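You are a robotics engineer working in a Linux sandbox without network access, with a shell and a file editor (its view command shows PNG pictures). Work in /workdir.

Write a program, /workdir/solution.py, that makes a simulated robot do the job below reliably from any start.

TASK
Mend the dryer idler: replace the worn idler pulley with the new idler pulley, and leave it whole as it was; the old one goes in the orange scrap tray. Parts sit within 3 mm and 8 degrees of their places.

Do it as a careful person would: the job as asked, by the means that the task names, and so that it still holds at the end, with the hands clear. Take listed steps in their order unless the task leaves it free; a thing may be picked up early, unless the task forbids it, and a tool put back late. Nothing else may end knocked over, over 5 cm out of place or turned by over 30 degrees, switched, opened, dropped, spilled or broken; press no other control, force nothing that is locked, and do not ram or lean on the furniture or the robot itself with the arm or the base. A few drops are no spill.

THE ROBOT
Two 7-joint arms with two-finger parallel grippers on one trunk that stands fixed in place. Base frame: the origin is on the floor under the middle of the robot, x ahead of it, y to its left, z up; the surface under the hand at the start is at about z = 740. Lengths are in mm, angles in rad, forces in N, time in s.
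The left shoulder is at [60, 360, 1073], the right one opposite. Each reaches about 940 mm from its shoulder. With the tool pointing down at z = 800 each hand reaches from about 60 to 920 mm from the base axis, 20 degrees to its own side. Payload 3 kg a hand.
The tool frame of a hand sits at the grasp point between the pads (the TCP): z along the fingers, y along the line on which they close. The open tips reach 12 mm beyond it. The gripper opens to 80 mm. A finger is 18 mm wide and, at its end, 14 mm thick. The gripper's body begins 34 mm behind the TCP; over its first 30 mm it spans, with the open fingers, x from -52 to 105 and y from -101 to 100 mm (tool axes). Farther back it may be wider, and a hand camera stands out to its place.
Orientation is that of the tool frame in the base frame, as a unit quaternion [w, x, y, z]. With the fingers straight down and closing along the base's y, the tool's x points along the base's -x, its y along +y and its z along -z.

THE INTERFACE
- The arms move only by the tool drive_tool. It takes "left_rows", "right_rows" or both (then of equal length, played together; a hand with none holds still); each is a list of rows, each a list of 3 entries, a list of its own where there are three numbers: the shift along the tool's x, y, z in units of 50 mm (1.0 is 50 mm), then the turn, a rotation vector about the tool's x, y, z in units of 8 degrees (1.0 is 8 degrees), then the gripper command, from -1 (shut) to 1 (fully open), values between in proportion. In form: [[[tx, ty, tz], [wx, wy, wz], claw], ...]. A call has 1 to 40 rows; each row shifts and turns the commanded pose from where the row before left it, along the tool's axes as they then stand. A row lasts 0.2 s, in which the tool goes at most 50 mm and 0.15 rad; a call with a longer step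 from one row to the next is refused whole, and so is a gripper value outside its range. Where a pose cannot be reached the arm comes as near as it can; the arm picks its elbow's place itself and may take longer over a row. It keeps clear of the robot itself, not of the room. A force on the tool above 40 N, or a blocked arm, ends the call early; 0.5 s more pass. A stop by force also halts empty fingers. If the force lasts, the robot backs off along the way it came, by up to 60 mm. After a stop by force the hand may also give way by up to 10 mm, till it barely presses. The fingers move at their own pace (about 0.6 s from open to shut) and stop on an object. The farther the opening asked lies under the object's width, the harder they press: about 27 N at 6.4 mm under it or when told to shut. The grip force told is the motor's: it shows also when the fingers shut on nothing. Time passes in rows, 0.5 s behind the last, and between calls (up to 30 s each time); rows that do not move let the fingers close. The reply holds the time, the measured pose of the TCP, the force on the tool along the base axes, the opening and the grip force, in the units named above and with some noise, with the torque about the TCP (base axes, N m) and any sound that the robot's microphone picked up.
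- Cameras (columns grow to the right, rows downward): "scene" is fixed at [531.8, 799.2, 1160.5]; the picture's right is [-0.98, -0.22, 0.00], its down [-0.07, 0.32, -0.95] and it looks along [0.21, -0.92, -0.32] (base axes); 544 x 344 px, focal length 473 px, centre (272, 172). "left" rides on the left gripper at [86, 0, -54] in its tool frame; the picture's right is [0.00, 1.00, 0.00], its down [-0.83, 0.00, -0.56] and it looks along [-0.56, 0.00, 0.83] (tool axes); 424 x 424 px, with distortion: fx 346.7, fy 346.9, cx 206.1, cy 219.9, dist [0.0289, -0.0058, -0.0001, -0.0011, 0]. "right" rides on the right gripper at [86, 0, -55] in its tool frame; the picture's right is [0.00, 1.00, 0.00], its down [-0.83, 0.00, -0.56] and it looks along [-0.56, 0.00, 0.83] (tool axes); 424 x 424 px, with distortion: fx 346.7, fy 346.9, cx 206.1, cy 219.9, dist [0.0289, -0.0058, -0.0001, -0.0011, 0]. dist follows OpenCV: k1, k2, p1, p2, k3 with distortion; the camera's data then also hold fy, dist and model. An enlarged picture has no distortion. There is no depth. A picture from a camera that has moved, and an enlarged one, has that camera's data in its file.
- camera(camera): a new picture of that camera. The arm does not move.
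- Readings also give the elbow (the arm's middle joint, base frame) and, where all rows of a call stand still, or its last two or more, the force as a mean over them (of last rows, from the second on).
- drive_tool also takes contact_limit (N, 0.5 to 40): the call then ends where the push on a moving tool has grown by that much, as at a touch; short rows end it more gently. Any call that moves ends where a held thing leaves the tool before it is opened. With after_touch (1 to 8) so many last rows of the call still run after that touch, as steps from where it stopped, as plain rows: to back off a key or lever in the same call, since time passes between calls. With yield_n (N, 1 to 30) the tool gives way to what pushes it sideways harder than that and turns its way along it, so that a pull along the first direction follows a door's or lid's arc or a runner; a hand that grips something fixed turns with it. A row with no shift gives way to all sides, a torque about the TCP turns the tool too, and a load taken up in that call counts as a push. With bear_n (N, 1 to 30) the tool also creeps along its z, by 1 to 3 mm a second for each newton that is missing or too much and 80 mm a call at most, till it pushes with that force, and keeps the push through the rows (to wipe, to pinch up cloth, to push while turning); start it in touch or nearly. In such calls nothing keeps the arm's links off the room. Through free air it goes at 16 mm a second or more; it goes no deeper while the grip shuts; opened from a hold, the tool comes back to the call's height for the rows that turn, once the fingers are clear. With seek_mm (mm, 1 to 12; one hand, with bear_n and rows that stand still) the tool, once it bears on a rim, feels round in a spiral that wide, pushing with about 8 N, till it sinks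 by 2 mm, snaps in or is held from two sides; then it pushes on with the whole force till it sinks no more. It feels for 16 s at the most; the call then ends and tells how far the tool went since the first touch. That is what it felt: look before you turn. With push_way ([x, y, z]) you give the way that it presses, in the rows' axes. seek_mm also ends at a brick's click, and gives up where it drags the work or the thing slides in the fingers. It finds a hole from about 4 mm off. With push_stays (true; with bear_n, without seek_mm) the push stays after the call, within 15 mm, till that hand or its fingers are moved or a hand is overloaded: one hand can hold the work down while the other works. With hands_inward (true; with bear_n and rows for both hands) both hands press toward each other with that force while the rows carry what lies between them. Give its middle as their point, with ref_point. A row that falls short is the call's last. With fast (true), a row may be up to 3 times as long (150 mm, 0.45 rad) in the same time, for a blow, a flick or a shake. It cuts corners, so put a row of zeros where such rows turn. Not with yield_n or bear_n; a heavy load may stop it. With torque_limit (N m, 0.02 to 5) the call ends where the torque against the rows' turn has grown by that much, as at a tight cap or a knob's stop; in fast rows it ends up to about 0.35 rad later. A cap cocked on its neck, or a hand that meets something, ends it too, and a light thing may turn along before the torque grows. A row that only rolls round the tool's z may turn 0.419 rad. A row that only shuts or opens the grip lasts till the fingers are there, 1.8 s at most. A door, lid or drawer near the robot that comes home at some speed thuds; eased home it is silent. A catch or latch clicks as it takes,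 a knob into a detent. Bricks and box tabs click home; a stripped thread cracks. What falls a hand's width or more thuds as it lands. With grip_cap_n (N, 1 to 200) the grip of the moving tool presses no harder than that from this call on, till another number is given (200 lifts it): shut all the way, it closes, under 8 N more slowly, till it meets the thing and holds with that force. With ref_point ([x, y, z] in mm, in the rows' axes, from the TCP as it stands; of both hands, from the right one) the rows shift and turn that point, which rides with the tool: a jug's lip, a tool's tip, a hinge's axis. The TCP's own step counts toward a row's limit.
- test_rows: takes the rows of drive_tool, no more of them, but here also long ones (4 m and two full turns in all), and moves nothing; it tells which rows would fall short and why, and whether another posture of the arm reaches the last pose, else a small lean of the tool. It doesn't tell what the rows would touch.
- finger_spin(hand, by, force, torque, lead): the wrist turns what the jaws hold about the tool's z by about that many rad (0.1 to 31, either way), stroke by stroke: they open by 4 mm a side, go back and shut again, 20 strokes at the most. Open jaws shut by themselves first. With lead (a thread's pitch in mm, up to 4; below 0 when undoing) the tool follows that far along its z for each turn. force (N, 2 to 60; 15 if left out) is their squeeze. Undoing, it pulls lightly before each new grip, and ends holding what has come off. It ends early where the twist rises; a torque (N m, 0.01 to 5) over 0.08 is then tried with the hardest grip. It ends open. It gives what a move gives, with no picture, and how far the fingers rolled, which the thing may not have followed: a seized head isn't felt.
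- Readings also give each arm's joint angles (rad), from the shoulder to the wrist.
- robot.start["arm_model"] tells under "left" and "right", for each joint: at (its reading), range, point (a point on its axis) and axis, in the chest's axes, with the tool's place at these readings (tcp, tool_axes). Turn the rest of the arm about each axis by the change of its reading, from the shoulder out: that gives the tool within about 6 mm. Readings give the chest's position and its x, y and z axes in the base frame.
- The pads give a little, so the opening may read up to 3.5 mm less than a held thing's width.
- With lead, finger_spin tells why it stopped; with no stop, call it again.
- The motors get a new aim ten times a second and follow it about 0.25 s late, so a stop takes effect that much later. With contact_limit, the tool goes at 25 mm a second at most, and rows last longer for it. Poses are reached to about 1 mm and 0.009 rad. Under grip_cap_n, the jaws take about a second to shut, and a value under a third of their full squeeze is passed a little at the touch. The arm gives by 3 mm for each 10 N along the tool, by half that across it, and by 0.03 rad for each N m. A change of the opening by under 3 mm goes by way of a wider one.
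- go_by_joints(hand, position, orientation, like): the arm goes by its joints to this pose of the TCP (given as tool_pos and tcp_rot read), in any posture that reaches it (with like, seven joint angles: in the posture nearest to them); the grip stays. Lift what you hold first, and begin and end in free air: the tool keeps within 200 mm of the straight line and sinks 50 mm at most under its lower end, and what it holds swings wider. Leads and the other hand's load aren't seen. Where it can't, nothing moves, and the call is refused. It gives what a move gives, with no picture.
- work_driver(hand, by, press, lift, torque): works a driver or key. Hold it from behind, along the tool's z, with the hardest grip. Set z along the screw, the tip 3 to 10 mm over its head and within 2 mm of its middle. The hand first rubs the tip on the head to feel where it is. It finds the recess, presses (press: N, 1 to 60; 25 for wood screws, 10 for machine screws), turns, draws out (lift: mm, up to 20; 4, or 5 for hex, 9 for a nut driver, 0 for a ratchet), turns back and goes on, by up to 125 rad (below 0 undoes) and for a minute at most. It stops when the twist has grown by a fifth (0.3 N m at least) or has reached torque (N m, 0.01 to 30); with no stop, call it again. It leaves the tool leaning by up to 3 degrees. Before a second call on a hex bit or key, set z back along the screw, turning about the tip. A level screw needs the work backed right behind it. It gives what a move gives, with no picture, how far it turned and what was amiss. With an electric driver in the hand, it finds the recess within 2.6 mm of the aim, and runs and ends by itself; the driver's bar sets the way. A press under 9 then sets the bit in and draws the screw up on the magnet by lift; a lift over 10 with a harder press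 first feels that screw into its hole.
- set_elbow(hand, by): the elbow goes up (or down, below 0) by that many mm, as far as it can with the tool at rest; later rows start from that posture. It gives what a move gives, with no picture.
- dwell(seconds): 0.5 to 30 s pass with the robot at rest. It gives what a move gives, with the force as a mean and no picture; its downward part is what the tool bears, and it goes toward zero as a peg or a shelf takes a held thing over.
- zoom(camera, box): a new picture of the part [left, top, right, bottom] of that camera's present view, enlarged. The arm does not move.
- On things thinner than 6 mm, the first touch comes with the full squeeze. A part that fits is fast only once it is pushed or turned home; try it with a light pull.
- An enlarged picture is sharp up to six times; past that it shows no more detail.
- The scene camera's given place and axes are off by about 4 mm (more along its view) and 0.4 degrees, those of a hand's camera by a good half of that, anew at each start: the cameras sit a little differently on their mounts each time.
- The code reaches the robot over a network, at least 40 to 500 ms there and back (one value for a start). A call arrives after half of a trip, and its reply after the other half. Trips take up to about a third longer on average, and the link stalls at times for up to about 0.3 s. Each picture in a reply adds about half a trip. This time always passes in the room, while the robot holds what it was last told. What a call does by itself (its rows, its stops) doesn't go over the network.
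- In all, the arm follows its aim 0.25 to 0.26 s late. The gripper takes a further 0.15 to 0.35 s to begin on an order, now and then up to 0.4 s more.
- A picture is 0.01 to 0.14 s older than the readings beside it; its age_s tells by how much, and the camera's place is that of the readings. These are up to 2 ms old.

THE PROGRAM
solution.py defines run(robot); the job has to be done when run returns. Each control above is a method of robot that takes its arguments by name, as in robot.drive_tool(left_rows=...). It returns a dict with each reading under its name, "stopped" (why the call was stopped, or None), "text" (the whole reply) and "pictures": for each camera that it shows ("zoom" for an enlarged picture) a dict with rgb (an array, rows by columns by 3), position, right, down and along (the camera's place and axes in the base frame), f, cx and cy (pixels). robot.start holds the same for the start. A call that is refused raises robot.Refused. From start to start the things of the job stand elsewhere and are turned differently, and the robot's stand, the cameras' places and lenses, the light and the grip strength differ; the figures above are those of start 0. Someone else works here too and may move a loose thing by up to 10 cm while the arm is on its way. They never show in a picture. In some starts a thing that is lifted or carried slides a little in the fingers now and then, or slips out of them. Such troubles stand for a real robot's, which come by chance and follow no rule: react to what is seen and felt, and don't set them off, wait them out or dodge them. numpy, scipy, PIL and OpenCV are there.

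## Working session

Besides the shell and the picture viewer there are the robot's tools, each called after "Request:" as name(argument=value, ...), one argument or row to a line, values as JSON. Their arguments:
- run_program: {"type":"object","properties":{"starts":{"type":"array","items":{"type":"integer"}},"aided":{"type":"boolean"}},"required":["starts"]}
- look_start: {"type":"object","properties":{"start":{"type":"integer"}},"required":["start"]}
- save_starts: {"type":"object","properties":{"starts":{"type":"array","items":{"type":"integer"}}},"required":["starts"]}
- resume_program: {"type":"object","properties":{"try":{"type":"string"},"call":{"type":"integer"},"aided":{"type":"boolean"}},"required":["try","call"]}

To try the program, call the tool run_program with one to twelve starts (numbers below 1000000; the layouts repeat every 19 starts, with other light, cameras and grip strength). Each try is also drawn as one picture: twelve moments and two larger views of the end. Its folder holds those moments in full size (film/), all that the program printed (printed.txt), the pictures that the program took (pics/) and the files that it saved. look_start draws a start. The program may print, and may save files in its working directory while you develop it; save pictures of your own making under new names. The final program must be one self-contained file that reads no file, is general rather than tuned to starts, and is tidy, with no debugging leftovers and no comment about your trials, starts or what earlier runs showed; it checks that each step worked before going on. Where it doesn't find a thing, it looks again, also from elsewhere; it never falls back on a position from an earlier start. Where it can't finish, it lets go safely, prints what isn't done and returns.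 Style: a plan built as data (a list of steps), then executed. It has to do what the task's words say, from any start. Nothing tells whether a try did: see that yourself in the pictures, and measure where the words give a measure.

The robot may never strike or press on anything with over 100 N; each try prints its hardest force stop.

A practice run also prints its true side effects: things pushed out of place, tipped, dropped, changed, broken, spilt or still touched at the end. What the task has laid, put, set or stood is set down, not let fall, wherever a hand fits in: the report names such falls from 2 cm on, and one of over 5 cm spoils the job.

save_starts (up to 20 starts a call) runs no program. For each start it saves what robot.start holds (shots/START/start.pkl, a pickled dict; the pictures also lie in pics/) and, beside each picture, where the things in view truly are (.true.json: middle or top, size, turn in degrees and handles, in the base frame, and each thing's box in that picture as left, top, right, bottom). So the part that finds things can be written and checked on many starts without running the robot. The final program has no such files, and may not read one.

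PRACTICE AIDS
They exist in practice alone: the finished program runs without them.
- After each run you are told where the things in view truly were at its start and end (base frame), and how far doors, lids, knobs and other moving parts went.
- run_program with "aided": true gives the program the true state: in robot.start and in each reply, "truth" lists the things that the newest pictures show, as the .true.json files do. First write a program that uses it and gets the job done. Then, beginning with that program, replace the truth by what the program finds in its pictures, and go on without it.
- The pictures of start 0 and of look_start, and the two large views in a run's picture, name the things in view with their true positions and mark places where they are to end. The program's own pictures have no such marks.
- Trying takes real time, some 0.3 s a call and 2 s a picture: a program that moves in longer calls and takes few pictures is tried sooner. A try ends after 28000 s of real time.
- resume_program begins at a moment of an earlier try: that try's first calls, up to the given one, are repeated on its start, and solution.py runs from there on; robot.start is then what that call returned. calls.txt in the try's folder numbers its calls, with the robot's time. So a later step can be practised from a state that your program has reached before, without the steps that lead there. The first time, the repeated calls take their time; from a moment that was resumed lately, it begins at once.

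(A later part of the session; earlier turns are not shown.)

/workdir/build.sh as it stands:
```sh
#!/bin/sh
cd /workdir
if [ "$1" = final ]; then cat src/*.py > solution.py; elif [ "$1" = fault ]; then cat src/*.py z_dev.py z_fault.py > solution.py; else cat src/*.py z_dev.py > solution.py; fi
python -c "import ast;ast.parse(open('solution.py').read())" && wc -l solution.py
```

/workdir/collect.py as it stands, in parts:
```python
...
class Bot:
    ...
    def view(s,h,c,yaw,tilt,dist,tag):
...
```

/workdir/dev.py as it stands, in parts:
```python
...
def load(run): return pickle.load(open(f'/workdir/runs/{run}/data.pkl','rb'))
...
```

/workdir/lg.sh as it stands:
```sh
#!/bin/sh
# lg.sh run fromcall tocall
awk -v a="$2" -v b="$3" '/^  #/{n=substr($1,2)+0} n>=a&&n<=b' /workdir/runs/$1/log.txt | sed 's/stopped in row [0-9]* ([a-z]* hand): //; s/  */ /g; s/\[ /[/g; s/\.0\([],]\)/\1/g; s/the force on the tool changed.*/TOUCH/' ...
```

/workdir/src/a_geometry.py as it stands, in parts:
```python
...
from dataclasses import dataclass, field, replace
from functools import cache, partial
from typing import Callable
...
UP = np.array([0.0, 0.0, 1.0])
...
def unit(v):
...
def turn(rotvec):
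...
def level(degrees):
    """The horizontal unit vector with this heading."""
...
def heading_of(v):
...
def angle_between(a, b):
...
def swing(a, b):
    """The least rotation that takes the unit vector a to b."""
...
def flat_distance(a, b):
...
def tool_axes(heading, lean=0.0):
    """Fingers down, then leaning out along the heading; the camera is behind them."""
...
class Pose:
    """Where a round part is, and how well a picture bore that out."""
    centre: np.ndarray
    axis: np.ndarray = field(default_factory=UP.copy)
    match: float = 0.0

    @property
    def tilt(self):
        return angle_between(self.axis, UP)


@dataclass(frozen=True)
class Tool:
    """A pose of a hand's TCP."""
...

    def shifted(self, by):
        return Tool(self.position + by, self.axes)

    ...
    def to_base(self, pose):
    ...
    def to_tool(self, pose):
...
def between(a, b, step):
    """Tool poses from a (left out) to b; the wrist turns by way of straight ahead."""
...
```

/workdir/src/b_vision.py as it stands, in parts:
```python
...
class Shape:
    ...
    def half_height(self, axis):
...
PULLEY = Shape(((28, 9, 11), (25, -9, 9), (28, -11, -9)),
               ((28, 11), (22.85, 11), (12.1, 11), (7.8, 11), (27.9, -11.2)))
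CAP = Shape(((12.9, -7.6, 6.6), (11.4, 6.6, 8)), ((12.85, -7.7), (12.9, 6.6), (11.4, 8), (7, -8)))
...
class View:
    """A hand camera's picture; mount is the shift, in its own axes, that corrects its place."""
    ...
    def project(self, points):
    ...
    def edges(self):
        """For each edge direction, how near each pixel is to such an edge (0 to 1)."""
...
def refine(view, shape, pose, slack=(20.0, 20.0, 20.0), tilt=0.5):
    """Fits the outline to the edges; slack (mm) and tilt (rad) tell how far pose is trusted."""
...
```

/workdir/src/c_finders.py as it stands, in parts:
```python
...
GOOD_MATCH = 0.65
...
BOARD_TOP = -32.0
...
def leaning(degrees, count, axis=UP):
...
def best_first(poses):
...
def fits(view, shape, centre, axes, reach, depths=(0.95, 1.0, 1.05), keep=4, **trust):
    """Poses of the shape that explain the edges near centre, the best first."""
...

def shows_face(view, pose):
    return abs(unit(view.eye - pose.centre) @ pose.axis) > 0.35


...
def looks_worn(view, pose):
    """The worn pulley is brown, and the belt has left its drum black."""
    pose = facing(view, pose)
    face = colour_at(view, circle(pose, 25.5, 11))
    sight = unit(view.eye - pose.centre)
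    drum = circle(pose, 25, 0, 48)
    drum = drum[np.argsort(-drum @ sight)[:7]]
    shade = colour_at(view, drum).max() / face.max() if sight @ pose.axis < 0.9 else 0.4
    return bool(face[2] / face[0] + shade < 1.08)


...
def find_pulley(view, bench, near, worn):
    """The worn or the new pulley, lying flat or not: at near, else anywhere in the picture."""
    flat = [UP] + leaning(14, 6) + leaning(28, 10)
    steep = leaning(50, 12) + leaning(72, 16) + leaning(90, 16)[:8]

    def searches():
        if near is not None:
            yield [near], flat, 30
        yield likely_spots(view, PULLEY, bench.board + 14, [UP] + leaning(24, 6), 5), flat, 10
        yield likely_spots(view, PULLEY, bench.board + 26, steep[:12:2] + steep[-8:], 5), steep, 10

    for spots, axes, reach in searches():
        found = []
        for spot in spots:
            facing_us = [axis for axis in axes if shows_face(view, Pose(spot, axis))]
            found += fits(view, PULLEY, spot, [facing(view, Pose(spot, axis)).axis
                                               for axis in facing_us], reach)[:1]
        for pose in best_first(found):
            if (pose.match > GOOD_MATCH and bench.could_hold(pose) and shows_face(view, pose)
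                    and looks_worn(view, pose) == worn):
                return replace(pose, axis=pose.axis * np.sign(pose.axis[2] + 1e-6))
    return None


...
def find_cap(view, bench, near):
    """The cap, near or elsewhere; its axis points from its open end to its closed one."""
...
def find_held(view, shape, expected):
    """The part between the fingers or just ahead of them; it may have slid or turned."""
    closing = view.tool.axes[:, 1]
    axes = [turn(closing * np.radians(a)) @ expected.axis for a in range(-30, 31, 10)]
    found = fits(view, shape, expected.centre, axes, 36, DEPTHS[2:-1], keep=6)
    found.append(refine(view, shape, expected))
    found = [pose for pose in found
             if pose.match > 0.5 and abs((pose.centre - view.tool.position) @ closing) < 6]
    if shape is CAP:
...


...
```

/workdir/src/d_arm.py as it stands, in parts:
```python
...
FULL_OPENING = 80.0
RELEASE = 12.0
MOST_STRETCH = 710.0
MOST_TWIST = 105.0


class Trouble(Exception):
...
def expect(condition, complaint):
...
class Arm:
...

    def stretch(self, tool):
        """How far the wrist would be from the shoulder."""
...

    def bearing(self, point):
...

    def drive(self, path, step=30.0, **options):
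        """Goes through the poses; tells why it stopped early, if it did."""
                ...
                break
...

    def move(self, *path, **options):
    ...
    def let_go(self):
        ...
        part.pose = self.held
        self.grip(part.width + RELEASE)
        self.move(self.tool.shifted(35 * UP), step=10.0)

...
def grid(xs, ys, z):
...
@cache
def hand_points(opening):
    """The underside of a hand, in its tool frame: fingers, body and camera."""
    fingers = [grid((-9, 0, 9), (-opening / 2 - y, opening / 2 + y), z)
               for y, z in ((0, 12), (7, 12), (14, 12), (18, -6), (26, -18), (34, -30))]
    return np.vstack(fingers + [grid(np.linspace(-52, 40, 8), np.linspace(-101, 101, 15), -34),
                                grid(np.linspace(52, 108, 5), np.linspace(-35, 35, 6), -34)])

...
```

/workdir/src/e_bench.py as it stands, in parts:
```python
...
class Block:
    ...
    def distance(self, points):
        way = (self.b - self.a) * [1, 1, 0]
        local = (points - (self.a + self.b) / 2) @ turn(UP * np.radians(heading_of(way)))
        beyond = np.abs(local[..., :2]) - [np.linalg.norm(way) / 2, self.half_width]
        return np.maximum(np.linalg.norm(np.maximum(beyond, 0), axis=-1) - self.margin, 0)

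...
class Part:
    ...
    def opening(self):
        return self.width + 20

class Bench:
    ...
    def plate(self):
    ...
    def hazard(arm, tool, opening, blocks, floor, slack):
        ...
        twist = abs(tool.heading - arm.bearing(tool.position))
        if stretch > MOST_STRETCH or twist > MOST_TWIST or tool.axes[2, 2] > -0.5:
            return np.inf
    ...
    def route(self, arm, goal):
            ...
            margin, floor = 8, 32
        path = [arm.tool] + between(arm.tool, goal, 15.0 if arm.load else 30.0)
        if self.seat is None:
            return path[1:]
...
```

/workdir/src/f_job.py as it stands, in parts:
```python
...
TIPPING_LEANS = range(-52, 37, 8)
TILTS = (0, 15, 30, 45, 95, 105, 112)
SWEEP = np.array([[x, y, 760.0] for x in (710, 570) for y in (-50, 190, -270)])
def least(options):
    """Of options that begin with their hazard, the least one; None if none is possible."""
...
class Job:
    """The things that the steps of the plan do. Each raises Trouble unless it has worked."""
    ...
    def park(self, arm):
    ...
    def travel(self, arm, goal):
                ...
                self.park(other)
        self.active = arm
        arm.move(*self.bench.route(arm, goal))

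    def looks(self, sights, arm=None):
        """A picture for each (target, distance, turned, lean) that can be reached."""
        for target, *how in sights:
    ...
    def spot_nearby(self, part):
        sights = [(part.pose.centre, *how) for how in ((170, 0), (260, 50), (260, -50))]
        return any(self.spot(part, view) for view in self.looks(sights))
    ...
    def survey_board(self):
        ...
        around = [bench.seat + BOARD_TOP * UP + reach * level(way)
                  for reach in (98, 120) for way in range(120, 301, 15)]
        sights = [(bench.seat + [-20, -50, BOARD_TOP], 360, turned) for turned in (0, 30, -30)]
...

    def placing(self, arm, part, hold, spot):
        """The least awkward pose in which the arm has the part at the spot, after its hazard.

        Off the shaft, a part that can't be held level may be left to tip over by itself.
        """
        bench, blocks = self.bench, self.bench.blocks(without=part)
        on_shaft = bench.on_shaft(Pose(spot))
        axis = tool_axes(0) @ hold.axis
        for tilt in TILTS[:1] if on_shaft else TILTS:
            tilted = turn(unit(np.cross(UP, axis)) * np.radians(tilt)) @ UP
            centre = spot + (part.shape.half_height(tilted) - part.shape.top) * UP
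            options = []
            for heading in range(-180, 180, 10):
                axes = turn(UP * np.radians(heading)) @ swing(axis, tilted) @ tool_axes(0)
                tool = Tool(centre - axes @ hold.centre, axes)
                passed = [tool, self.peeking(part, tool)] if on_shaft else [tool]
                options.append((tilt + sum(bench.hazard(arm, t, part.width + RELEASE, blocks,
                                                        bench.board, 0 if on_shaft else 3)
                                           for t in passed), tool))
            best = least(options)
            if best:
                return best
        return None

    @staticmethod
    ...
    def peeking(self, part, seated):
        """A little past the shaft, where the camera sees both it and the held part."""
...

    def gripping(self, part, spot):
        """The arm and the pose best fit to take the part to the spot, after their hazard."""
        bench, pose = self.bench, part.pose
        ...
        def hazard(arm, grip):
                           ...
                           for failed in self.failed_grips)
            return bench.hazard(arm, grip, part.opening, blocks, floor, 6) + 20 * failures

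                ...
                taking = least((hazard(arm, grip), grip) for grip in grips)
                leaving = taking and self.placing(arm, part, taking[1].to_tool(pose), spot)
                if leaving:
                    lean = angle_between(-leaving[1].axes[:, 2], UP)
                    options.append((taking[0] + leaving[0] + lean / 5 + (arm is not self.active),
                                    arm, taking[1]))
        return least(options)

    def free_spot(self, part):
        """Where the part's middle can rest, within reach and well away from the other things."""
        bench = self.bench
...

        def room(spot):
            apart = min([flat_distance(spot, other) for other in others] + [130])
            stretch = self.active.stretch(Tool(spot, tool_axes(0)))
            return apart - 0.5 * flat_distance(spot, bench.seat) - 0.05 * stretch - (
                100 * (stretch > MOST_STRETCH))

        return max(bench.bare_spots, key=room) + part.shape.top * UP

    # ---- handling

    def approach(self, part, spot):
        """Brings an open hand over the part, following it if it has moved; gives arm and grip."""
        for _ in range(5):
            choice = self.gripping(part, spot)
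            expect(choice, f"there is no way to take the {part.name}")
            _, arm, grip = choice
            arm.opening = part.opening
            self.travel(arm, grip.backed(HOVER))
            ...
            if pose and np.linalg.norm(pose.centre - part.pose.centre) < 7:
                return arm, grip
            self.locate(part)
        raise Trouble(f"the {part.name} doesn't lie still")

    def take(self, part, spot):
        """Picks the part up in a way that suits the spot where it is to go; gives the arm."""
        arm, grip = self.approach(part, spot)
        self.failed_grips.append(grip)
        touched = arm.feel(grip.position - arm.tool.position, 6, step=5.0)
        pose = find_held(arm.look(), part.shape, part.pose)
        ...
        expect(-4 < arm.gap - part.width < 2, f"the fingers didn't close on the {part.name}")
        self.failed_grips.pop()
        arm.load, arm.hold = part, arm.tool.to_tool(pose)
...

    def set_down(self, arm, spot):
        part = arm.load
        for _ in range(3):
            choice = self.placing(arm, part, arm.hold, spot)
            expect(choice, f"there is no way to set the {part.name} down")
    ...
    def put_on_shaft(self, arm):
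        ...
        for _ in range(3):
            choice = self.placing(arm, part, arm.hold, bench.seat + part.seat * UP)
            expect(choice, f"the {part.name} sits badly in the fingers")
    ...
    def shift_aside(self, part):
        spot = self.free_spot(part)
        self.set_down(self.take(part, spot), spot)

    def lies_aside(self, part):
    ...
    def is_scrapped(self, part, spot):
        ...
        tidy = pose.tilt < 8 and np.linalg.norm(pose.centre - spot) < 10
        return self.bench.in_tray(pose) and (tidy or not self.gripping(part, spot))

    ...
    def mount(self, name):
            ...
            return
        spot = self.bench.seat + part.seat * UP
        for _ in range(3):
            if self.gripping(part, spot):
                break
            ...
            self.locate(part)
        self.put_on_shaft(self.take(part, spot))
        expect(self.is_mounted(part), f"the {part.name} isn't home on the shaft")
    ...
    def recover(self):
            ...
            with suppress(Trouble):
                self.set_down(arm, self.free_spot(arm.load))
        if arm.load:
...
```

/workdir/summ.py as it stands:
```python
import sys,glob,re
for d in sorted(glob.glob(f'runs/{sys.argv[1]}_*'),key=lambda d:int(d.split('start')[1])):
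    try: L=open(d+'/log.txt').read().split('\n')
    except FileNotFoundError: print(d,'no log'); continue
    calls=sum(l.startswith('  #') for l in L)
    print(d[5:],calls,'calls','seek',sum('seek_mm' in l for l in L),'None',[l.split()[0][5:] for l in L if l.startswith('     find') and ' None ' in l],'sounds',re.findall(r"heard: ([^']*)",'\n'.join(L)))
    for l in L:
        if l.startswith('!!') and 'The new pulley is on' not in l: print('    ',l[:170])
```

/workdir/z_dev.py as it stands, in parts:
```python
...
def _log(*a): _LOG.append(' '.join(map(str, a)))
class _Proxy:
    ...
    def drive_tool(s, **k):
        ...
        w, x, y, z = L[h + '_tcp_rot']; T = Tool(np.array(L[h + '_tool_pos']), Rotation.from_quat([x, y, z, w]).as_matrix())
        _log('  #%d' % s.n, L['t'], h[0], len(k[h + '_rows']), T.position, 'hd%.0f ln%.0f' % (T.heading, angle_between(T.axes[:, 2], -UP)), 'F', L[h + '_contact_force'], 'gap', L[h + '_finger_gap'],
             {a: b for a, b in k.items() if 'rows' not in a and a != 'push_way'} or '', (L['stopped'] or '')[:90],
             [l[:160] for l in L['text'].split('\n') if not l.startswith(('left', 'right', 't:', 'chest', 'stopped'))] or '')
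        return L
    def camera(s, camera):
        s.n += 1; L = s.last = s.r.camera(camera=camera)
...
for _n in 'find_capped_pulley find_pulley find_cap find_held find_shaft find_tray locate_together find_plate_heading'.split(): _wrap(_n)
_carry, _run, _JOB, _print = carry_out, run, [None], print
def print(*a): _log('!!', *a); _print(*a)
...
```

```bash
cd /workdir && ./lg.sh 012_start202 57 70 | grep -v PIC | cut -c1-120;  ./lg.sh 012_start202 204 212 | grep -v PIC | cut -c1-120; ./lg.sh 012_start202 274 280 | grep -v PIC | cut -c1-120; ./lg.sh 012_start211 62 104 | sed 's/new \[[^]]*\] t[0-9]* | //' | cut -c1-140
```

```text
 #57 113.3 r 9 [581.3 -270.4 1018.7] hd-0 ln0 F [1, 0.2, 0.5] gap 79.8 
 find_cap [789.1 -68.1 760.4] tilt 0.0 m0.00 0.8s
 #59 118.0 r 13 [778.5 -70.1 846.3] hd-0 ln0 F [-0.4, -0.4, 0.1] gap 79.8 
 find_cap None 1.0s
 #61 122.0 r 9 [751.2 -112.9 918.6] hd51 ln0 F [-0.3, -0.8, -0.8] gap 79.8 
 find_cap [769.3 -82.6 781.5] tilt 89.6 m0.00 0.8s
 #63 127.9 r 28 [757.3 -119.7 881.5] hd4 ln19 F [-0.5, 0.2, 0.1] gap 45.9 
 find_held None 0.3s
 #65 131.2 r 5 [759.1 -82.4 867.1] hd0 ln0 F [0.6, 1, -0.1] gap 80.0 
 find_cap None 1.5s
 #67 135.8 r 9 [729.4 -128.4 940.1] hd50 ln1 F [1.4, -1, 0.4] gap 80.0 
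 find_cap [769. -83. 782.2] tilt 89.5 m0.00 0.9s
 #69 141.6 r 28 [749.6 -128.7 889.4] hd-4 ln22 F [-1, -0.1, 0.2] gap 46.0 
 find_held None 0.3s
 find_cap None 0.8s
 #205 465.3 r 9 [750.7 -114.4 921.2] hd51 ln0 F [0.4, -0.2, 0.1] gap 80.0 
 find_cap [769.6 -82.7 781.8] tilt 89.6 m0.00 0.8s
 #207 470.5 r 28 [759.6 -117.9 884.6] hd6 ln18 F [0.4, -0.6, 0.1] gap 46.1 
 find_held None 0.3s
 #209 473.6 r 5 [759.3 -84. 869.2] hd0 ln1 F [-0.9, 0.2, -0.2] gap 79.9 
 find_cap None 1.5s
 #211 478.1 r 9 [730.1 -128. 942.2] hd50 ln0 F [0.2, 0.6, -0.1] gap 79.9 
 find_cap None 1.5s
 find_cap None 1.5s
 #275 630.7 r 9 [700.8 -150.8 965.2] hd50 ln1 F [0.3, 0.4, 0.2] gap 80.0 
 find_cap [767.7 -82.5 783.5] tilt 74.4 m0.00 0.8s
 #277 636.0 r 13 [768.5 -116.6 834.8] hd93 ln36 F [-0.5, 0.9, 0.2] gap 46.0 
 find_held [771.5 -82.6 780.3] tilt 103.3 m0.54 0.3s
 #279 639.7 r 11 [768.6 -85.7 789.7] hd93 ln36 F [0, 0.6, -0.7] gap 46.0 {'contact_limit': 6} 
 find_held [770.7 -80. 778.3] tilt 84.8 m0.66 0.3s
 #62 100.4 r 9 [665.2 -121.8 767.6] hd20 ln4 F [-0.2, -0.2, -0.1] gap 25.2 {'contact_limit': 4} TOUCH
 #63 102.0 r 1 [664.3 -121.7 767.7] hd20 ln4 F [1.5, 0.1, 0.2] gap 38.1 
 #64 103.4 r 4 [664.4 -121.3 802.1] hd20 ln4 F [0.2, 0.7, 0.1] gap 38.1 
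 #65 105.1 r 5 [656.5 -121.7 846.6] hd0 ln0 F [-0.5, -0.9, -0.1] gap 79.5 
 #66 PIC 24 right red [664, -121, 760] t0 | worn [760, -95, 784] t0
 find_cap [665.3 -121.3 760.6] tilt 0.0 m0.00 0.8s
== lay the worn pulley in the scrap tray
 #67 109.4 r 13 [469.7 -389.1 990.8] hd0 ln0 F [0.7, 0.4, 0.1] gap 79.5 
 #68 112.9 l 14 [709.7 121.6 901.5] hd0 ln0 F [-1, 0.6, 0.5] gap 79.9 
 #69 PIC 25 left red [664, -121, 760] t0 | worn [760, -95, 784] t0
 find_tray [757.9 118.8 752.6] 0.0s
 #70 116.5 l 14 [469. 390.1 988. ] hd0 ln0 F [-0.3, -0.1, -0.6] gap 79.9 
 #71 120.4 r 16 [751.9 -96.5 870.7] hd-0 ln0 F [0.1, 0.2, -0.1] gap 79.5 
 #72 PIC 26 right red [664, -121, 760] t0 | worn [760, -95, 784] t0
 find_pulley {'worn': True} [760.6 -95.2 784.1] tilt 1.1 m0.90 0.3s
 #73 125.1 r 16 [468.1 -390.1 986.2] hd0 ln0 F [-0.5, 1.1, -0.9] gap 79.5 
 #74 129.8 l 20 [753.4 -71.8 835.7] hd-80 ln26 F [-0.1, -0.6, 1.5] gap 76.0 
 #75 PIC 27 left red [664, -121, 760] t0 | worn [760, -95, 784] t0
 find_held [760.8 -95.5 781.4] tilt 0.4 m0.87 0.4s
 #76 133.0 l 10 [760.5 -90.4 791. ] hd-80 ln26 F [-0.3, -0.3, -0.2] gap 76.0 {'contact_limit': 6} 
 #77 PIC 28 left red [664, -121, 760] t0 | worn [760, -95, 784] t0
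 find_held [759.5 -104.4 779.9] tilt 7.2 m0.68 0.4s
!! While trying to lay the worn pulley in the scrap tray: the worn pulley isn't between the fingers.
 #78 134.7 l 1 [760.6 -90.1 791.1] hd-80 ln26 F [-0.4, 0.7, -0.8] gap 80.0 
 #79 135.9 l 3 [761. -89.9 817.2] hd-80 ln26 F [-0.3, 0.3, -1.1] gap 80.0 
 #80 140.0 l 17 [703.4 118. 904.1] hd-0 ln0 F [0, -1.2, -0.2] gap 80.0 
 #81 PIC 29 left red [664, -121, 760] t0 | worn [760, -95, 784] t0
 find_tray [758.9 119.4 752.6] 0.0s
 #82 144.4 l 14 [469.9 390. 991.9] hd-0 ln0 F [-0.2, -0.4, -1.1] gap 80.0 
 #83 148.4 r 16 [750.7 -95.2 870.3] hd0 ln0 F [-0.5, -0.1, -0.4] gap 79.5 
 #84 PIC 30 right red [664, -121, 760] t0 | worn [760, -95, 784] t0
 find_pulley {'worn': True} [761.1 -95.3 783.9] tilt 1.2 m0.91 0.4s
 #85 153.2 r 16 [469.1 -390.9 988.6] hd0 ln0 F [0.4, -0.1, -0.4] gap 79.5 
 #86 158.8 l 21 [749.3 -92.5 841.8] hd-10 ln14 F [0.9, 1, -0.4] gap 76.1 
 #87 PIC 31 left red [664, -121, 760] t0 | worn [760, -95, 784] t0
 find_held [760.5 -94.4 781.8] tilt 0.5 m0.91 0.4s
 #88 162.3 l 11 [758.5 -94.6 791.7] hd-10 ln14 F [0.2, -0.1, 0.5] gap 76.1 {'contact_limit': 6} 
 #89 PIC 32 left red [664, -121, 760] t0 | worn [760, -95, 784] t0
 find_held [760.3 -94.4 782.3] tilt 0.4 m0.84 0.4s
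 #90 163.7 l 1 [758.1 -95. 790.2] hd-10 ln14 F [0.1, -0.4, -0.1] gap 76.1 
 #91 165.7 l 1 [758.1 -94.9 790. ] hd-10 ln14 F [-0.8, -0.1, 0.3] gap 54.4 
 #92 168.5 l 11 [759.5 -94.7 832.6] hd-10 ln14 F [-0.8, -0.1, -1.1] gap 54.4 
 #93 PIC 33 left red [664, -121, 760] t0 | worn [761, -95, 826] t0
 find_held [761.9 -94.2 824.3] tilt 0.4 m0.89 0.4s
 #94 172.1 l 16 [757.7 40.4 809.1] hd29 ln14 F [0.4, 0.8, 0.3] gap 0.0 the held thing left the tool; the commanded pose is now the 
!! While trying to lay the worn pulley in the scrap tray: the worn pulley slipped out of the fingers.
 #95 173.9 l 1 [757.4 39.6 809.2] hd28 ln14 F [1, 0.1, 0.3] gap 12.0 
 #96 174.8 l 1 [756.5 40.2 814.6] hd28 ln14 F [-0.1, -0.1, -1.3] gap 12.0 
 #97 177.8 l 8 [704.4 118.3 904.3] hd0 ln0 F [-0.6, 0.2, 0.2] gap 79.5 
 #98 PIC 34 left red [664, -121, 760] t0 | worn [755, 31, 775] t26
 find_tray [759.4 119.3 752.6] 0.0s
 #99 179.7 l 5 [749.1 41.7 860.9] hd-0 ln1 F [-0.1, 0.6, 0] gap 79.5 
 #100 PIC 35 left red [664, -121, 760] t0 | worn [755, 31, 775] t26
 find_pulley {'worn': True} [755.5 31.9 773.3] tilt 25.7 m0.91 0.3s
 #101 184.7 l 18 [755.6 56.9 826.4] hd-90 ln26 F [-0.3, -0.8, 0.5] gap 75.5 
 #102 PIC 36 left red [664, -121, 760] t0 | worn [755, 31, 775] t26
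 find_held [756.6 32.2 773.1] tilt 25.9 m0.76 0.4s
 #103 188.3 l 11 [754.8 35.9 780.5] hd-90 ln26 F [-0.3, -0.1, -0.1] gap 75.5 {'contact_limit': 6} 
 #104 PIC 37 left red [664, -121, 760] t0 | worn [755, 31, 775] t26
 find_held [756.3 31.5 773.4] tilt 26.0 m0.62 0.4s
```

```bash
cd /workdir && cat > t15.py <<'EOF'
# benchmark: replays find_* calls of aided runs on oddly lying parts
from dev import *
import re,types
from multiprocessing import Pool
def cases(run):
    L=open(f'runs/{run}/log.txt').read().split('\n'); D=load(run); out=[]; seen={}
    for a,b in zip(L,L[1:]):
        m=re.search(r'PIC (\d+)',a)
        if not m or not b.startswith('     find_'): continue
        i=int(m[1]); f=b.split()[0]
        n={'find_cap':'red','find_pulley':'worn' if 'True' in b else 'new'}.get(f)
        if n is None: continue
        t=[t for t in D[i]['truth'] if t['name'].startswith(n)]
        if not t: continue
        t=t[0]; c=np.array(t['centre']); tilt=t.get('tilt',0); d=D[i]
        v=View(d['pic'],Tool(*d['pose']),d['gap'],d['mount']); px=v.project(c)
        if not (30<px[0]<394 and 30<px[1]<394) or np.linalg.norm(c-v.eye)>300: continue
        key=(n,tuple(c),round(Tool(*d['pose']).heading/20))
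        odd=tilt>2 or (n=='red' and c[2] not in (760,804))
        if key in seen or (not odd and i%5): continue
        seen[key]=1; out.append((run,i,n,c,tilt,d))
    return out
def one(x):
    run,i,n,c,tilt,d=x; v=View(d['pic'],Tool(*d['pose']),d['gap'],d['mount']); seat=d['seat']
    bench=types.SimpleNamespace(seat=seat,board=seat[2]-32,could_hold=lambda p:-15<p.centre[2]-seat[2]+32<85 and p.centre[0]<seat[0]+150)
    near=c+np.random.default_rng(i).normal(0,6,3); t0=time.process_time()
    p=find_cap(v,bench,near) if n=='red' else find_pulley(v,bench,near,n=='worn')
    if n!='red': tilt=min(tilt,180-tilt)
    return run,i,n,tilt,p and np.linalg.norm(p.centre-c),p and abs(p.tilt-tilt),p and p.match,time.process_time()-t0
C=[c for r in sorted(glob.glob('runs/%s_*'%(sys.argv[2] if len(sys.argv)>2 else '012'))) for c in cases(r[5:]) if c[2] in sys.argv[1]]
R=Pool(2).map(one,C)
bad=[r for r in R if r[4] is None or r[4]>4 or r[5]>7]
print(len(R),'cases; none',sum(r[4] is None for r in R),'wrong',len(bad)-sum(r[4] is None for r in R),'time %.1f'%np.mean([r[7] for r in R]))
for r in bad: print(r[0][9:],r[1:4],r[4] and np.round(r[4:7],2))
EOF
python t15.py worn,new; python t15.py red
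```

```text
42 cases; none 7 wrong 2 time 1.5
201 (26, 'worn', 29) None
201 (27, 'worn', 29) None
201 (31, 'worn', 29) [ 8.92 15.06  0.65]
206 (29, 'worn', 43) None
206 (30, 'worn', 43) None
208 (35, 'worn', 52) None
208 (36, 'worn', 52) None
208 (47, 'new', 45) None
208 (53, 'new', 45) [4.06 8.13 0.66]
30 cases; none 8 wrong 4 time 1.1
202 (18, 'red', 90) None
202 (19, 'red', 90) [4.87 0.7  0.  ]
202 (22, 'red', 90) None
202 (52, 'red', 90) None
202 (53, 'red', 90) None
203 (27, 'red', 90) None
203 (54, 'red', 89) None
204 (18, 'red', 32) [ 8.25 11.11  0.  ]
208 (18, 'red', 90) [4.25 0.67 0.  ]
210 (51, 'red', 89) None
210 (52, 'red', 89) None
211 (18, 'red', 31) [9.19 8.36 0.  ]
```

```bash
cd /workdir && python - <<'EOF'
import re
p='src/c_finders.py'; s=open(p).read()
s=s.replace('''def shows_face(view, pose):''','''def polished(view, shape, pose):
    """Tries poses close by as well, since a fit can catch on the wrong one of two edges."""
    for _ in range(3):
        if not 0.4 < pose.match < 0.85:
            break
        other = fits(view, shape, pose.centre, [pose.axis] + leaning(7, 7, pose.axis), 8,
                     np.linspace(0.92, 1.08, 9), keep=6)[0]
        if other.match < pose.match + 0.01:
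            break
        pose = other
    return pose


def shows_face(view, pose):''')
s=s.replace('''    """The worn pulley is brown, and the belt has left its drum black."""''','''    """The worn pulley is dark brown, and the belt has left its drum black."""''')
s=s.replace('''    return bool(face[2] / face[0] + shade < 1.08)''','''    brightness = face.mean() / np.percentile(view.rgb.mean(2), 90)
    return bool(face[2] / face[0] + shade + brightness < 2.15)''')
s=s.replace('''    steep = leaning(50, 12) + leaning(72, 16) + leaning(90, 16)[:8]

    def searches():
        if near is not None:
            yield [near], flat, 30
''','''    steep = leaning(44, 14) + leaning(60, 16) + leaning(75, 16) + leaning(90, 16)[:8]

    def searches():
        if near is not None:
            yield [near], flat, 30
            yield [near], steep, 30
''')
s=s.replace("steep[:12:2] + steep[-8:]","steep[:14:2] + steep[-8:]")
s=s.replace('''        for pose in best_first(found):
            if (pose.match > GOOD_MATCH and bench''','''        for pose in best_first(found)[:3]:
            pose = polished(view, PULLEY, pose)
            if (pose.match > GOOD_MATCH and bench''')
s=s.replace('''    found.append(refine(view, shape, expected))
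''','''    found.append(refine(view, shape, expected))
    found.append(polished(view, shape, best_first(found)[0]))
''')
open(p,'w').write(s)
EOF
python t15.py worn,new
```

```text
42 cases; none 3 wrong 0 time 1.4
206 (30, 'worn', 43) None
208 (36, 'worn', 52) None
208 (47, 'new', 45) None
```

```bash
cd /workdir && python - <<'EOF'
def edit(p, pairs):
    s=open(p).read()
    for a,b in pairs:
        assert s.count(a)==1,(p,a,s.count(a)); s=s.replace(a,b)
    open(p,'w').write(s)
edit('src/d_arm.py',[
('''MOST_TWIST = 105.0
''','''MOST_TWIST = 105.0
MOST_LEAN = 60.0
'''),
('''    def stretch(self, tool):''','''    @property
    def crooked(self):
        """Whether the shoulder has wound itself round toward the ends of its joints."""
        joints = self.reply[f"{self.name}_joint angles"]
        return max(abs(joints[0]), abs(joints[2])) > 1.5

    def stretch(self, tool):'''),
('''    def drive(self, path''','''    def in_reach(self, tool):
        """The pose, drawn toward the shoulder if it is too far out."""
        excess = max(self.stretch(tool) - MOST_STRETCH, 0)
        return tool.shifted(-excess * level(self.bearing(tool.position)))

    def straighten(self):
        """From near home, takes up the posture that the arm began with."""
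        x, y, z, w = Rotation.from_matrix(self.home.axes).as_quat().tolist()
        self.reply = self.robot.go_by_joints(
            hand=self.name, position=self.home.position.tolist(), orientation=[w, x, y, z],
            like=self.robot.start[f"{self.name}_joint angles"])

    def drive(self, path'''),
('''    return np.vstack(fingers + [grid(np.linspace(-52, 40, 8), np.linspace(-101, 101, 15), -34),
                                grid(np.linspace(52, 108, 5), np.linspace(-35, 35, 6), -34)])''',
'''    body = grid(np.linspace(-52, 40, 8), np.linspace(-101, 101, 15), -34)
    camera = grid(np.linspace(52, 106, 5), np.linspace(-35, 35, 6), -40)
    return np.vstack(fingers + [body, camera])'''),
('''@cache
def hand_points''','''def hand_points'''),
])
edit('src/a_geometry.py',[('from functools import cache, partial','from functools import partial'),
('''    def shifted(self, by):''','''    @property
    def lean(self):
        return angle_between(self.axes[:, 2], -UP)

    def shifted(self, by):''')])
edit('src/e_bench.py',[
('tool.axes[2, 2] > -0.5','tool.lean > MOST_LEAN'),
('''        path = [arm.tool] + between(arm.tool, goal, 15.0 if arm.load else 30.0)
''','''        path = [arm.tool, *map(arm.in_reach, between(arm.tool, goal, 15 if arm.load else 30))]
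'''),
('''        return np.maximum(np.linalg.norm(np.maximum(beyond, 0), axis=-1) - self.margin, 0)''','''        return np.maximum(np.linalg.norm(np.maximum(beyond, 0), axis=-1) - self.margin, 0)'''),
('''        way = (self.b - self.a) * [1, 1, 0]
        local = (points - (self.a + self.b) / 2) @ turn(UP * np.radians(heading_of(way)))
        beyond = np.abs(local[..., :2]) - [np.linalg.norm(way) / 2, self.half_width]
''','''        heading = heading_of(self.b - self.a)
        local = (points - (self.a + self.b) / 2) @ np.c_[level(heading), level(heading + 90)]
        beyond = np.abs(local) - [flat_distance(self.a, self.b) / 2, self.half_width]
'''),
])
edit('src/f_job.py',[
('TILTS = (0, 15, 30, 45, 95, 105, 112)','TILTS = (0, 15, 30, 45, 95, 105, 112, 180)'),
('''        self.active = arm
        arm.move(''','''        self.active = arm
        if arm.crooked and not arm.load:
            self.park(arm)
            arm.straighten()
        arm.move('''),
('((170, 0), (260, 50), (260, -50))','((170, 0), (230, 60, 12), (230, -60, 12))'),
('for reach in (98, 120) for','for reach in (98, 120, 150) for'),
('''    def placing(self, arm, part, hold, spot):
        """The least awkward pose in which the arm has the part at the spot, after its hazard.

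        Off the shaft, a part that can't be held level may be left to tip over by itself.
        """
        bench, blocks = self.bench, self.bench.blocks(without=part)
        on_shaft = bench.on_shaft(Pose(spot))
        axis = tool_axes(0) @ hold.axis
        for tilt in TILTS[:1] if on_shaft else TILTS:
            tilted = turn(unit(np.cross(UP, axis)) * np.radians(tilt)) @ UP
            centre = spot + (part.shape.half_height(tilted) - part.shape.top) * UP
            options = []
            for heading in range(-180, 180, 10):
                axes = turn(UP * np.radians(heading)) @ swing(axis, tilted) @ tool_axes(0)
                tool = Tool(centre - axes @ hold.centre, axes)
                passed = [tool, self.peeking(part, tool)] if on_shaft else [tool]
                options.append((tilt + sum(bench.hazard(arm, t, part.width + RELEASE, blocks,
                                                        bench.board, 0 if on_shaft else 3)
                                           for t in passed), tool))
            best = least(options)
            if best:
                return best
        return None
''','''    def placing(self, arm, part, hold, spots):
        """The least awkward pose in which the arm has the part at a spot, after its hazard.

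        Off the shaft, a part that can't be held level may be left to tip over by itself.
        """
        bench, blocks = self.bench, self.bench.blocks(without=part)
        on_shaft = bench.on_shaft(Pose(spots[0]))

        def hazard(tool):
            passed = [tool, self.peeking(part, tool)] if on_shaft else [tool]
            return sum(bench.hazard(arm, pose, part.width + RELEASE, blocks, bench.board,
                                    0 if on_shaft else 3) for pose in passed)

        axis = tool_axes(0) @ hold.axis
        for tilt in TILTS[:1] if on_shaft else TILTS:
            tilted = turn(unit(np.cross(UP, axis)) * np.radians(tilt)) @ UP
            raised = (part.shape.half_height(tilted) - part.shape.top) * UP
            leant = swing(axis, tilted) @ tool_axes(0)
            ways = [turn(UP * np.radians(heading)) @ leant for heading in range(-180, 180, 10)]
            tools = [(rank, Tool(spot + raised - axes @ hold.centre, axes))
                     for rank, spot in enumerate(spots) for axes in ways]
            best = least((tilt + rank / 2 + hazard(tool), tool) for rank, tool in tools)
            if best:
                return best
        return None
'''),
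('''    def gripping(self, part, spot):
        """The arm and the pose best fit to take the part to the spot, after their hazard."""''',
'''    def gripping(self, part, spots):
        """The arm and the pose best fit to take the part to a spot, after their hazard."""'''),
('''taking[1].to_tool(pose), spot)
                if leaving:
                    lean = angle_between(-leaving[1].axes[:, 2], UP)
                    options.append((taking[0] + leaving[0] + lean / 5 + (arm is not self.active),
                                    arm, taking[1]))''','''taking[1].to_tool(pose), spots)
                if leaving:
                    bother = leaving[1].lean / 5 + (arm is not self.active)
                    options.append((taking[0] + leaving[0] + bother, arm, taking[1]))'''),
('''    def free_spot(self, part):
        """Where the part's middle can rest, within reach and well away from the other things."""''',
'''    def free_spots(self, part):
        """Where the part's middle can rest; first those within reach and away from other things."""'''),
('''        def room(spot):
            apart = min([flat_distance(spot, other) for other in others] + [130])
            stretch = self.active.stretch(Tool(spot, tool_axes(0)))
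            return apart - 0.5 * flat_distance(spot, bench.seat) - 0.05 * stretch - (
                100 * (stretch > MOST_STRETCH))

        return max(bench.bare_spots, key=room) + part.shape.top * UP
''','''        def drawback(spot):
            room = min([flat_distance(spot, other) for other in others] + [130])
            stretch = self.active.stretch(Tool(spot, tool_axes(0)))
            return (0.5 * flat_distance(spot, bench.seat) + 0.05 * stretch - room
                    + 100 * (stretch > MOST_STRETCH) + 200 * (room < 65))

        return [spot + part.shape.top * UP for spot in sorted(bench.bare_spots, key=drawback)[:10]]
'''),
('def approach(self, part, spot):','def approach(self, part, spots):'),
('''            choice = self.gripping(part, spot)
            expect(choice, f"there is no way to take the {part.name}")
            _, arm, grip = choice
''','''            choice = self.gripping(part, spots)
            expect(choice, f"there is no way to take the {part.name}")
            _, arm, grip = choice
            self.failed_grips.append(grip)
'''),
('''    def take(self, part, spot):
        """Picks the part up in a way that suits the spot where it is to go; gives the arm."""
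        arm, grip = self.approach(part, spot)
        self.failed_grips.append(grip)
''','''    def take(self, part, spots):
        """Picks the part up in a way that suits the spots where it may go; gives the arm."""
        arm, grip = self.approach(part, spots)
'''),
('self.failed_grips.pop()','self.failed_grips.clear()'),
('def set_down(self, arm, spot):','def set_down(self, arm, spots):'),
('choice = self.placing(arm, part, arm.hold, spot)','choice = self.placing(arm, part, arm.hold, spots)'),
('self.placing(arm, part, arm.hold, bench.seat + part.seat * UP)','self.placing(arm, part, arm.hold, [bench.seat + part.seat * UP])'),
('''        spot = self.free_spot(part)
        self.set_down(self.take(part, spot), spot)
''','''        spots = self.free_spots(part)[:2 if part.pose.tilt < 10 else None]
        self.set_down(self.take(part, spots), spots)
'''),
('not self.gripping(part, spot))','not self.gripping(part, [spot]))'),
('''            self.set_down(self.take(part, spot), spot)
            expect''','''            self.set_down(self.take(part, [spot]), [spot])
            expect'''),
('''        spot = self.bench.seat + part.seat * UP
        for _ in range(3):
            if self.gripping(part, spot):''','''        spots = [self.bench.seat + part.seat * UP]
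        for _ in range(4):
            if self.gripping(part, spots):'''),
('self.put_on_shaft(self.take(part, spot))','self.put_on_shaft(self.take(part, spots))'),
('self.free_spot(arm.load)','self.free_spots(arm.load)'),
])
edit('z_dev.py',[
("'gap', L[h + '_finger_gap'],","'gap', L[h + '_finger_gap'], 'j%.1f,%.1f,%.1f' % tuple(L[h + '_joint angles'][:3]),"),
("if not l.startswith(('left', 'right', 't:', 'chest', 'stopped'))","if not l.startswith(('left_', 'right_', 't:', 'chest', 'stopped')) and 'joints allow' not in l"),
("    def camera(s, camera):","""    def go_by_joints(s, **k):
        s.n += 1; L = s.r.go_by_joints(**k); _log('  #%d' % s.n, 'STRAIGHTEN', k['hand'], L['stopped']); return L
    def camera(s, camera):"""),
("_carry, _run,","""_gr = Job.gripping
def _gr2(s, part, spots):
    t = _time.process_time(); r = _gr(s, part, spots); _log('     gripping', len(spots), r and '%.0f %s hd%.0f ln%.0f' % (r[0], r[1].name, r[2].heading, r[2].lean), '%.1fs' % (_time.process_time() - t)); return r
Job.gripping = _gr2
_carry, _run,"""),
])
s=open('summ.py').read()
s=s.replace("'seek',","'straighten',sum('STRAIGHTEN' in l for l in L),'short',sum('out of reach' in l for l in L),'seek',").replace("""'sounds',re.findall(r"heard: ([^']*)",'\\n'.join(L))""","""'sounds',*re.findall(r"heard: ([^']*)",'\\n'.join(L))""")
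s=s.replace("and 'The new pulley is on' not in l: print('    ',l[:170])","and 'The new pulley is on' not in l and 'FAULT' not in l and 'slipped' not in l: print('    ',l[19:170])")
open('summ.py','w').write(s)
EOF
./build.sh fault
cat > t16.py <<'EOF'
# offline: can an upside-down / sideways cap be turned over at the various layouts?
import glob,time,types,sys
for f in sorted(glob.glob('/workdir/src/*.py')): exec(open(f).read())
np.set_printoptions(precision=0,suppress=True,linewidth=170)
for seat in ([710,-45,784],[760,-95,784],[760,5,784],[660,55,784],[710,-145,784]):
    job=Job(types.SimpleNamespace(start={})); b=job.bench; b.seat=np.array(seat,float); b.heading=90.
    b.tray=b.seat+np.array([[-60,153,-32],[60,153,-32],[60,273,-32],[-60,273,-32]])
    around=[b.seat+BOARD_TOP*UP+r*level(w) for r in (98,120,150) for w in range(120,301,15)]
    b.bare_spots=[s for s in around if b.plate().distance(s)>40 and s[0]>seat[0]-118]
    job.parts['new'].pose=Pose(b.seat); cap=job.parts['cap']; job.active=job.arms['right']
    for off,axis in (([-68,-3,-24],[0.03,0,-1]),([-20,-95,-24],[0.03,0,-1]),([70,-30,-24],[0.03,0,-1]),([-75,-30,-19],[1,0,0]),([-75,-30,-19],[0,1,0]),([-75,-30,-19],[0,-1,0]),([-75,-30,-19],[-1,0,0])):
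        cap.pose=Pose(b.seat+off,unit(np.array(axis,float))); t=time.time()
        spots=job.free_spots(cap); r=job.gripping(cap,spots)
        if r:
            h,tool=job.placing(r[1],cap,r[2].to_tool(cap.pose),spots); end=tool.to_base(r[2].to_tool(cap.pose))
            print(seat[:2],off,axis,'%.0f %s hd%.0f ln%.0f -> hd%.0f ln%.0f tilt %.0f'%(r[0],r[1].name,r[2].heading,r[2].lean,tool.heading,tool.lean,end.tilt),(end.centre-b.seat)[:2],'%.0fs'%(time.time()-t))
        else: print(seat[:2],off,axis,None)
EOF
python t16.py
```

```text
1458 solution.py
[710, -45] [-68, -3, -24] [0.03, 0, -1] 135 left hd0 ln20 -> hd-120 ln50 tilt 112 [-95. -25.] 3s
[710, -45] [-20, -95, -24] [0.03, 0, -1] 138 left hd20 ln28 -> hd-120 ln49 tilt 105 [-95. -25.] 6s
[710, -45] [70, -30, -24] [0.03, 0, -1] 190 right hd0 ln4 -> hd30 ln6 tilt 180 [-95. -25.] 1s
[710, -45] [-75, -30, -19] [1, 0, 0] 96 right hd0 ln4 -> hd30 ln1 tilt 95 [-95. -25.] 4s
[710, -45] [-75, -30, -19] [0, 1, 0] 140 left hd-90 ln4 -> hd-120 ln49 tilt 45 [-95. -25.] 2s
[710, -45] [-75, -30, -19] [0, -1, 0] 134 right hd90 ln12 -> hd-50 ln48 tilt 30 [-25. -95.] 3s
[710, -45] [-75, -30, -19] [-1, 0, 0] 27 right hd0 ln28 -> hd-50 ln47 tilt 15 [-25. -95.] 2s
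[760, -95] [-68, -3, -24] [0.03, 0, -1] 135 right hd0 ln20 -> hd-70 ln50 tilt 112 [-25. -95.] 3s
[760, -95] [-20, -95, -24] [0.03, 0, -1] 141 right hd-60 ln44 -> hd20 ln30 tilt 105 [-95. -25.] 5s
[760, -95] [70, -30, -24] [0.03, 0, -1] None
[760, -95] [-75, -30, -19] [1, 0, 0] 96 right hd0 ln4 -> hd20 ln1 tilt 95 [-95. -25.] 4s
[760, -95] [-75, -30, -19] [0, 1, 0] 146 left hd-90 ln4 -> hd-140 ln41 tilt 45 [-95. -25.] 2s
[760, -95] [-75, -30, -19] [0, -1, 0] 134 right hd90 ln12 -> hd-60 ln48 tilt 30 [-25. -95.] 1s
[760, -95] [-75, -30, -19] [-1, 0, 0] 27 right hd0 ln28 -> hd-60 ln47 tilt 15 [-25. -95.] 2s
[760, 5] [-68, -3, -24] [0.03, 0, -1] 135 left hd0 ln20 -> hd-120 ln50 tilt 112 [-95. -25.] 3s
[760, 5] [-20, -95, -24] [0.03, 0, -1] 139 left hd20 ln28 -> hd-120 ln49 tilt 105 [-95. -25.] 5s
[760, 5] [70, -30, -24] [0.03, 0, -1] None
[760, 5] [-75, -30, -19] [1, 0, 0] 96 right hd0 ln4 -> hd30 ln1 tilt 95 [-95. -25.] 4s
[760, 5] [-75, -30, -19] [0, 1, 0] 141 left hd-90 ln4 -> hd-120 ln49 tilt 45 [-95. -25.] 2s
[760, 5] [-75, -30, -19] [0, -1, 0] 134 right hd90 ln12 -> hd-70 ln48 tilt 30 [-25. -95.] 2s
[760, 5] [-75, -30, -19] [-1, 0, 0] 27 left hd0 ln28 -> hd-120 ln47 tilt 15 [-95. -25.] 2s
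[660, 55] [-68, -3, -24] [0.03, 0, -1] 134 left hd0 ln20 -> hd-100 ln50 tilt 112 [-95. -25.] 3s
[660, 55] [-20, -95, -24] [0.03, 0, -1] 140 right hd-40 ln44 -> hd40 ln30 tilt 105 [-95. -25.] 9s
[660, 55] [70, -30, -24] [0.03, 0, -1] 188 left hd0 ln4 -> hd0 ln6 tilt 180 [-95. -25.] 2s
[660, 55] [-75, -30, -19] [1, 0, 0] 96 right hd0 ln4 -> hd40 ln1 tilt 95 [-95. -25.] 5s
[660, 55] [-75, -30, -19] [0, 1, 0] 140 left hd-90 ln4 -> hd-100 ln49 tilt 45 [-95. -25.] 3s
[660, 55] [-75, -30, -19] [0, -1, 0] 133 right hd90 ln12 -> hd-40 ln48 tilt 30 [-25. -95.] 3s
[660, 55] [-75, -30, -19] [-1, 0, 0] 27 right hd0 ln28 -> hd-30 ln47 tilt 15 [-25. -95.] 3s
[710, -145] [-68, -3, -24] [0.03, 0, -1] 135 right hd0 ln20 -> hd-50 ln50 tilt 112 [-25. -95.] 4s
[710, -145] [-20, -95, -24] [0.03, 0, -1] 140 right hd-40 ln44 -> hd20 ln30 tilt 105 [-95. -25.] 5s
[710, -145] [70, -30, -24] [0.03, 0, -1] 186 right hd0 ln4 -> hd20 ln6 tilt 180 [-95. -25.] 2s
[710, -145] [-75, -30, -19] [1, 0, 0] 96 right hd0 ln4 -> hd20 ln1 tilt 95 [-95. -25.] 4s
[710, -145] [-75, -30, -19] [0, 1, 0] 145 left hd-90 ln4 -> hd-140 ln41 tilt 45 [-98.   0.] 2s
[710, -145] [-75, -30, -19] [0, -1, 0] 134 right hd90 ln12 -> hd-40 ln48 tilt 30 [-25. -95.] 2s
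[710, -145] [-75, -30, -19] [-1, 0, 0] 27 right hd0 ln28 -> hd-40 ln47 tilt 15 [-25. -95.] 2s
```

```bash
cd /workdir && python - <<'EOF'
def edit(p, pairs):
    s=open(p).read()
    for a,b in pairs:
        assert s.count(a)==1,(p,a,s.count(a)); s=s.replace(a,b)
    open(p,'w').write(s)
edit('src/f_job.py',[
('''    def free_spots(self, part):
        """Where the part's middle can rest; first those within reach and away from other things."""
        bench = self.bench
''','''    def free_spots(self, part, pose):
        """Where the part's middle can rest, the best first. Turning it over takes more room."""
        bench = self.bench
        away, count = (0, 2) if pose.tilt < 10 else (150, 10)
'''),
('''            return (0.5 * flat_distance(spot, bench.seat) + 0.05 * stretch - room
''','''            return (0.5 * abs(flat_distance(spot, bench.seat) - away) + 0.05 * stretch - room
'''),
('''        return [spot + part.shape.top * UP for spot in sorted(bench.bare_spots, key=drawback)[:10]]
''','''        spots = sorted(bench.bare_spots, key=drawback)[:count]
        return [spot + part.shape.top * UP for spot in spots]
'''),
('self.free_spots(part)[:2 if part.pose.tilt < 10 else None]','self.free_spots(part, part.pose)'),
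('self.free_spots(arm.load)','self.free_spots(arm.load, arm.held)'),
])
EOF
cat > t16.py <<'EOF'
# offline: steps needed to right an upside-down / sideways cap
import glob,time,types,sys
from multiprocessing import Pool
for f in sorted(glob.glob('/workdir/src/*.py')): exec(open(f).read())
np.set_printoptions(precision=0,suppress=True,linewidth=170)
def one(k):
    rng=np.random.default_rng(k)
    seat=[[710,-45,784],[760,-95,784],[760,5,784],[660,55,784],[710,-145,784]][k%5]
    job=Job(types.SimpleNamespace(start={})); b=job.bench; b.seat=np.array(seat,float); b.heading=90.
    b.tray=b.seat+np.array([[-60,153,-32],[60,153,-32],[60,273,-32],[-60,273,-32]])
    around=[b.seat+BOARD_TOP*UP+r*level(w) for r in (98,120,150) for w in range(120,301,15)]
    b.bare_spots=[s for s in around if b.plate().distance(s)>40 and s[0]>seat[0]-118]
    job.parts['new'].pose=Pose(b.seat); cap=job.parts['cap']; job.active=job.arms['right']
    while True:
        c=b.seat+rng.uniform(42,110)*level(rng.uniform(150,320)); d=b.plate().distance(c)
        if d==0 or d>13: break
    axis=unit(np.array([0.02,0.01,-1])) if k%2 else level(rng.uniform(0,360))
    c[2]=b.board+(12 if d==0 else 0)+CAP.half_height(axis); cap.pose=Pose(c,axis); out='%s %s %s: '%(seat[:2],(c-b.seat)[:2],'down' if k%2 else '%.0f'%heading_of(axis))
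    for n in range(5):
        if job.gripping(cap,[b.seat+20*UP]): return n,out
        spots=job.free_spots(cap,cap.pose); r=job.gripping(cap,spots)
        if not r: return 9,out+'NONE'
        job.active=r[1]; hold=r[2].to_tool(cap.pose); h,tool=job.placing(r[1],cap,hold,spots); end=tool.to_base(hold)
        out+='[%.0f %s %.0f/%.0f>%.0f/%.0f t%.0f %s] '%(r[0],r[1].name[0],r[2].heading,r[2].lean,tool.heading,tool.lean,end.tilt,(end.centre-b.seat)[:2])
        axis=UP if end.tilt<50 else level(heading_of(end.axis)) if end.tilt<116 else unit(np.array([0.02,0.01,-1]))
        cap.pose=Pose(np.r_[end.centre[:2],b.board+CAP.half_height(axis)],axis)
    return 8,out
R=Pool(2).map(one,range(40)); print(np.bincount([r[0] for r in R]))
for n,o in R:
    if n>2: print(n,o)
EOF
time python t16.py
```

```text
[ 0  9 25  0  0  0  0  0  0  6]
9 [760, -95] [-69. -37.] 133: NONE
9 [760, 5] [ 39. -45.] 68: NONE
9 [760, 5] [-20. -49.] 136: NONE
9 [710, -145] [ 20. -37.] 87: NONE
9 [760, -95] [-43. -33.] -38: NONE
9 [660, 55] [-73. -16.] -101: NONE
real	2m30.290s
user	4m47.825s
sys	0m0.203s
```

```bash
cd /workdir && cat > ed.py <<'EOF'
def edit(p, pairs):
    s=open(p).read()
    for a,b in pairs:
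        assert s.count(a)==1,(p,a,s.count(a)); s=s.replace(a,b)
    open(p,'w').write(s)
EOF
python - <<'EOF'
from ed import edit
edit('src/e_bench.py',[('return self.width + 20','return self.width + RELEASE')])
edit('src/d_arm.py',[('self.grip(part.width + RELEASE)','self.grip(part.opening)'),('RELEASE = 12.0','RELEASE = 13.0')])
edit('src/f_job.py',[
('''            return sum(bench.hazard(arm, pose, part.width + RELEASE, blocks, bench.board,
                                    0 if on_shaft else 3) for pose in passed)
''','''            slack = 0 if on_shaft else 3
            return sum(bench.hazard(arm, pose, part.opening, blocks, bench.board, slack)
                       for pose in passed)
'''),
('def gripping(self, part, spots):','def gripping(self, part, spots, slack=6):'),
('blocks, floor, 6) + 20','blocks, floor, slack) + 20'),
('''            choice = self.gripping(part, spots)
''','''            choice = self.gripping(part, spots) or self.gripping(part, spots, slack=18)
'''),
('''                return arm, grip
''','''                return arm, grip.shifted((pose.centre - part.pose.centre) * [1, 1, 0])
'''),
])
edit('z_dev.py',[('def _gr2(s, part, spots):','def _gr2(s, part, spots, **k):'),("_gr(s, part, spots); _log('     gripping', len(spots),","_gr(s, part, spots, **k); _log('     gripping', len(spots), k or '',")])
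edit('t16.py',[('r=job.gripping(cap,spots)','r=job.gripping(cap,spots) or job.gripping(cap,spots,18)'),('range(40))','range(0,60,2))'),('if n>2:','if n>2 or int(o.split(": [")[1].split()[0])>170:')])
EOF
time python t16.py
```

```text
[ 0 20  8  0  0  0  0  0  0  2]
2 [760, 5] [ 39. -45.] 68: [331 r 68/36>20/31 t95 [-106. -106.]] [39 r 20/36>20/24 t30 [-106. -106.]] 
9 [760, 5] [-20. -49.] 136: NONE
2 [710, -145] [ 20. -37.] 87: [331 r 87/36>10/31 t95 [-106. -106.]] [40 r 10/36>10/24 t30 [-106. -106.]] 
9 [760, -95] [-43. -33.] -38: NONE
1 [710, -145] [-49. -12.] 146: [239 r -34/36>30/39 t15 [-106. -106.]] 
1 [660, 55] [-22. -65.] -175: [248 r 5/36>30/39 t15 [-106. -106.]] 
real	1m14.818s
user	2m15.083s
sys	0m0.149s
```

```bash
cd /workdir && ./build.sh fault
```

```text
1461 solution.py
```

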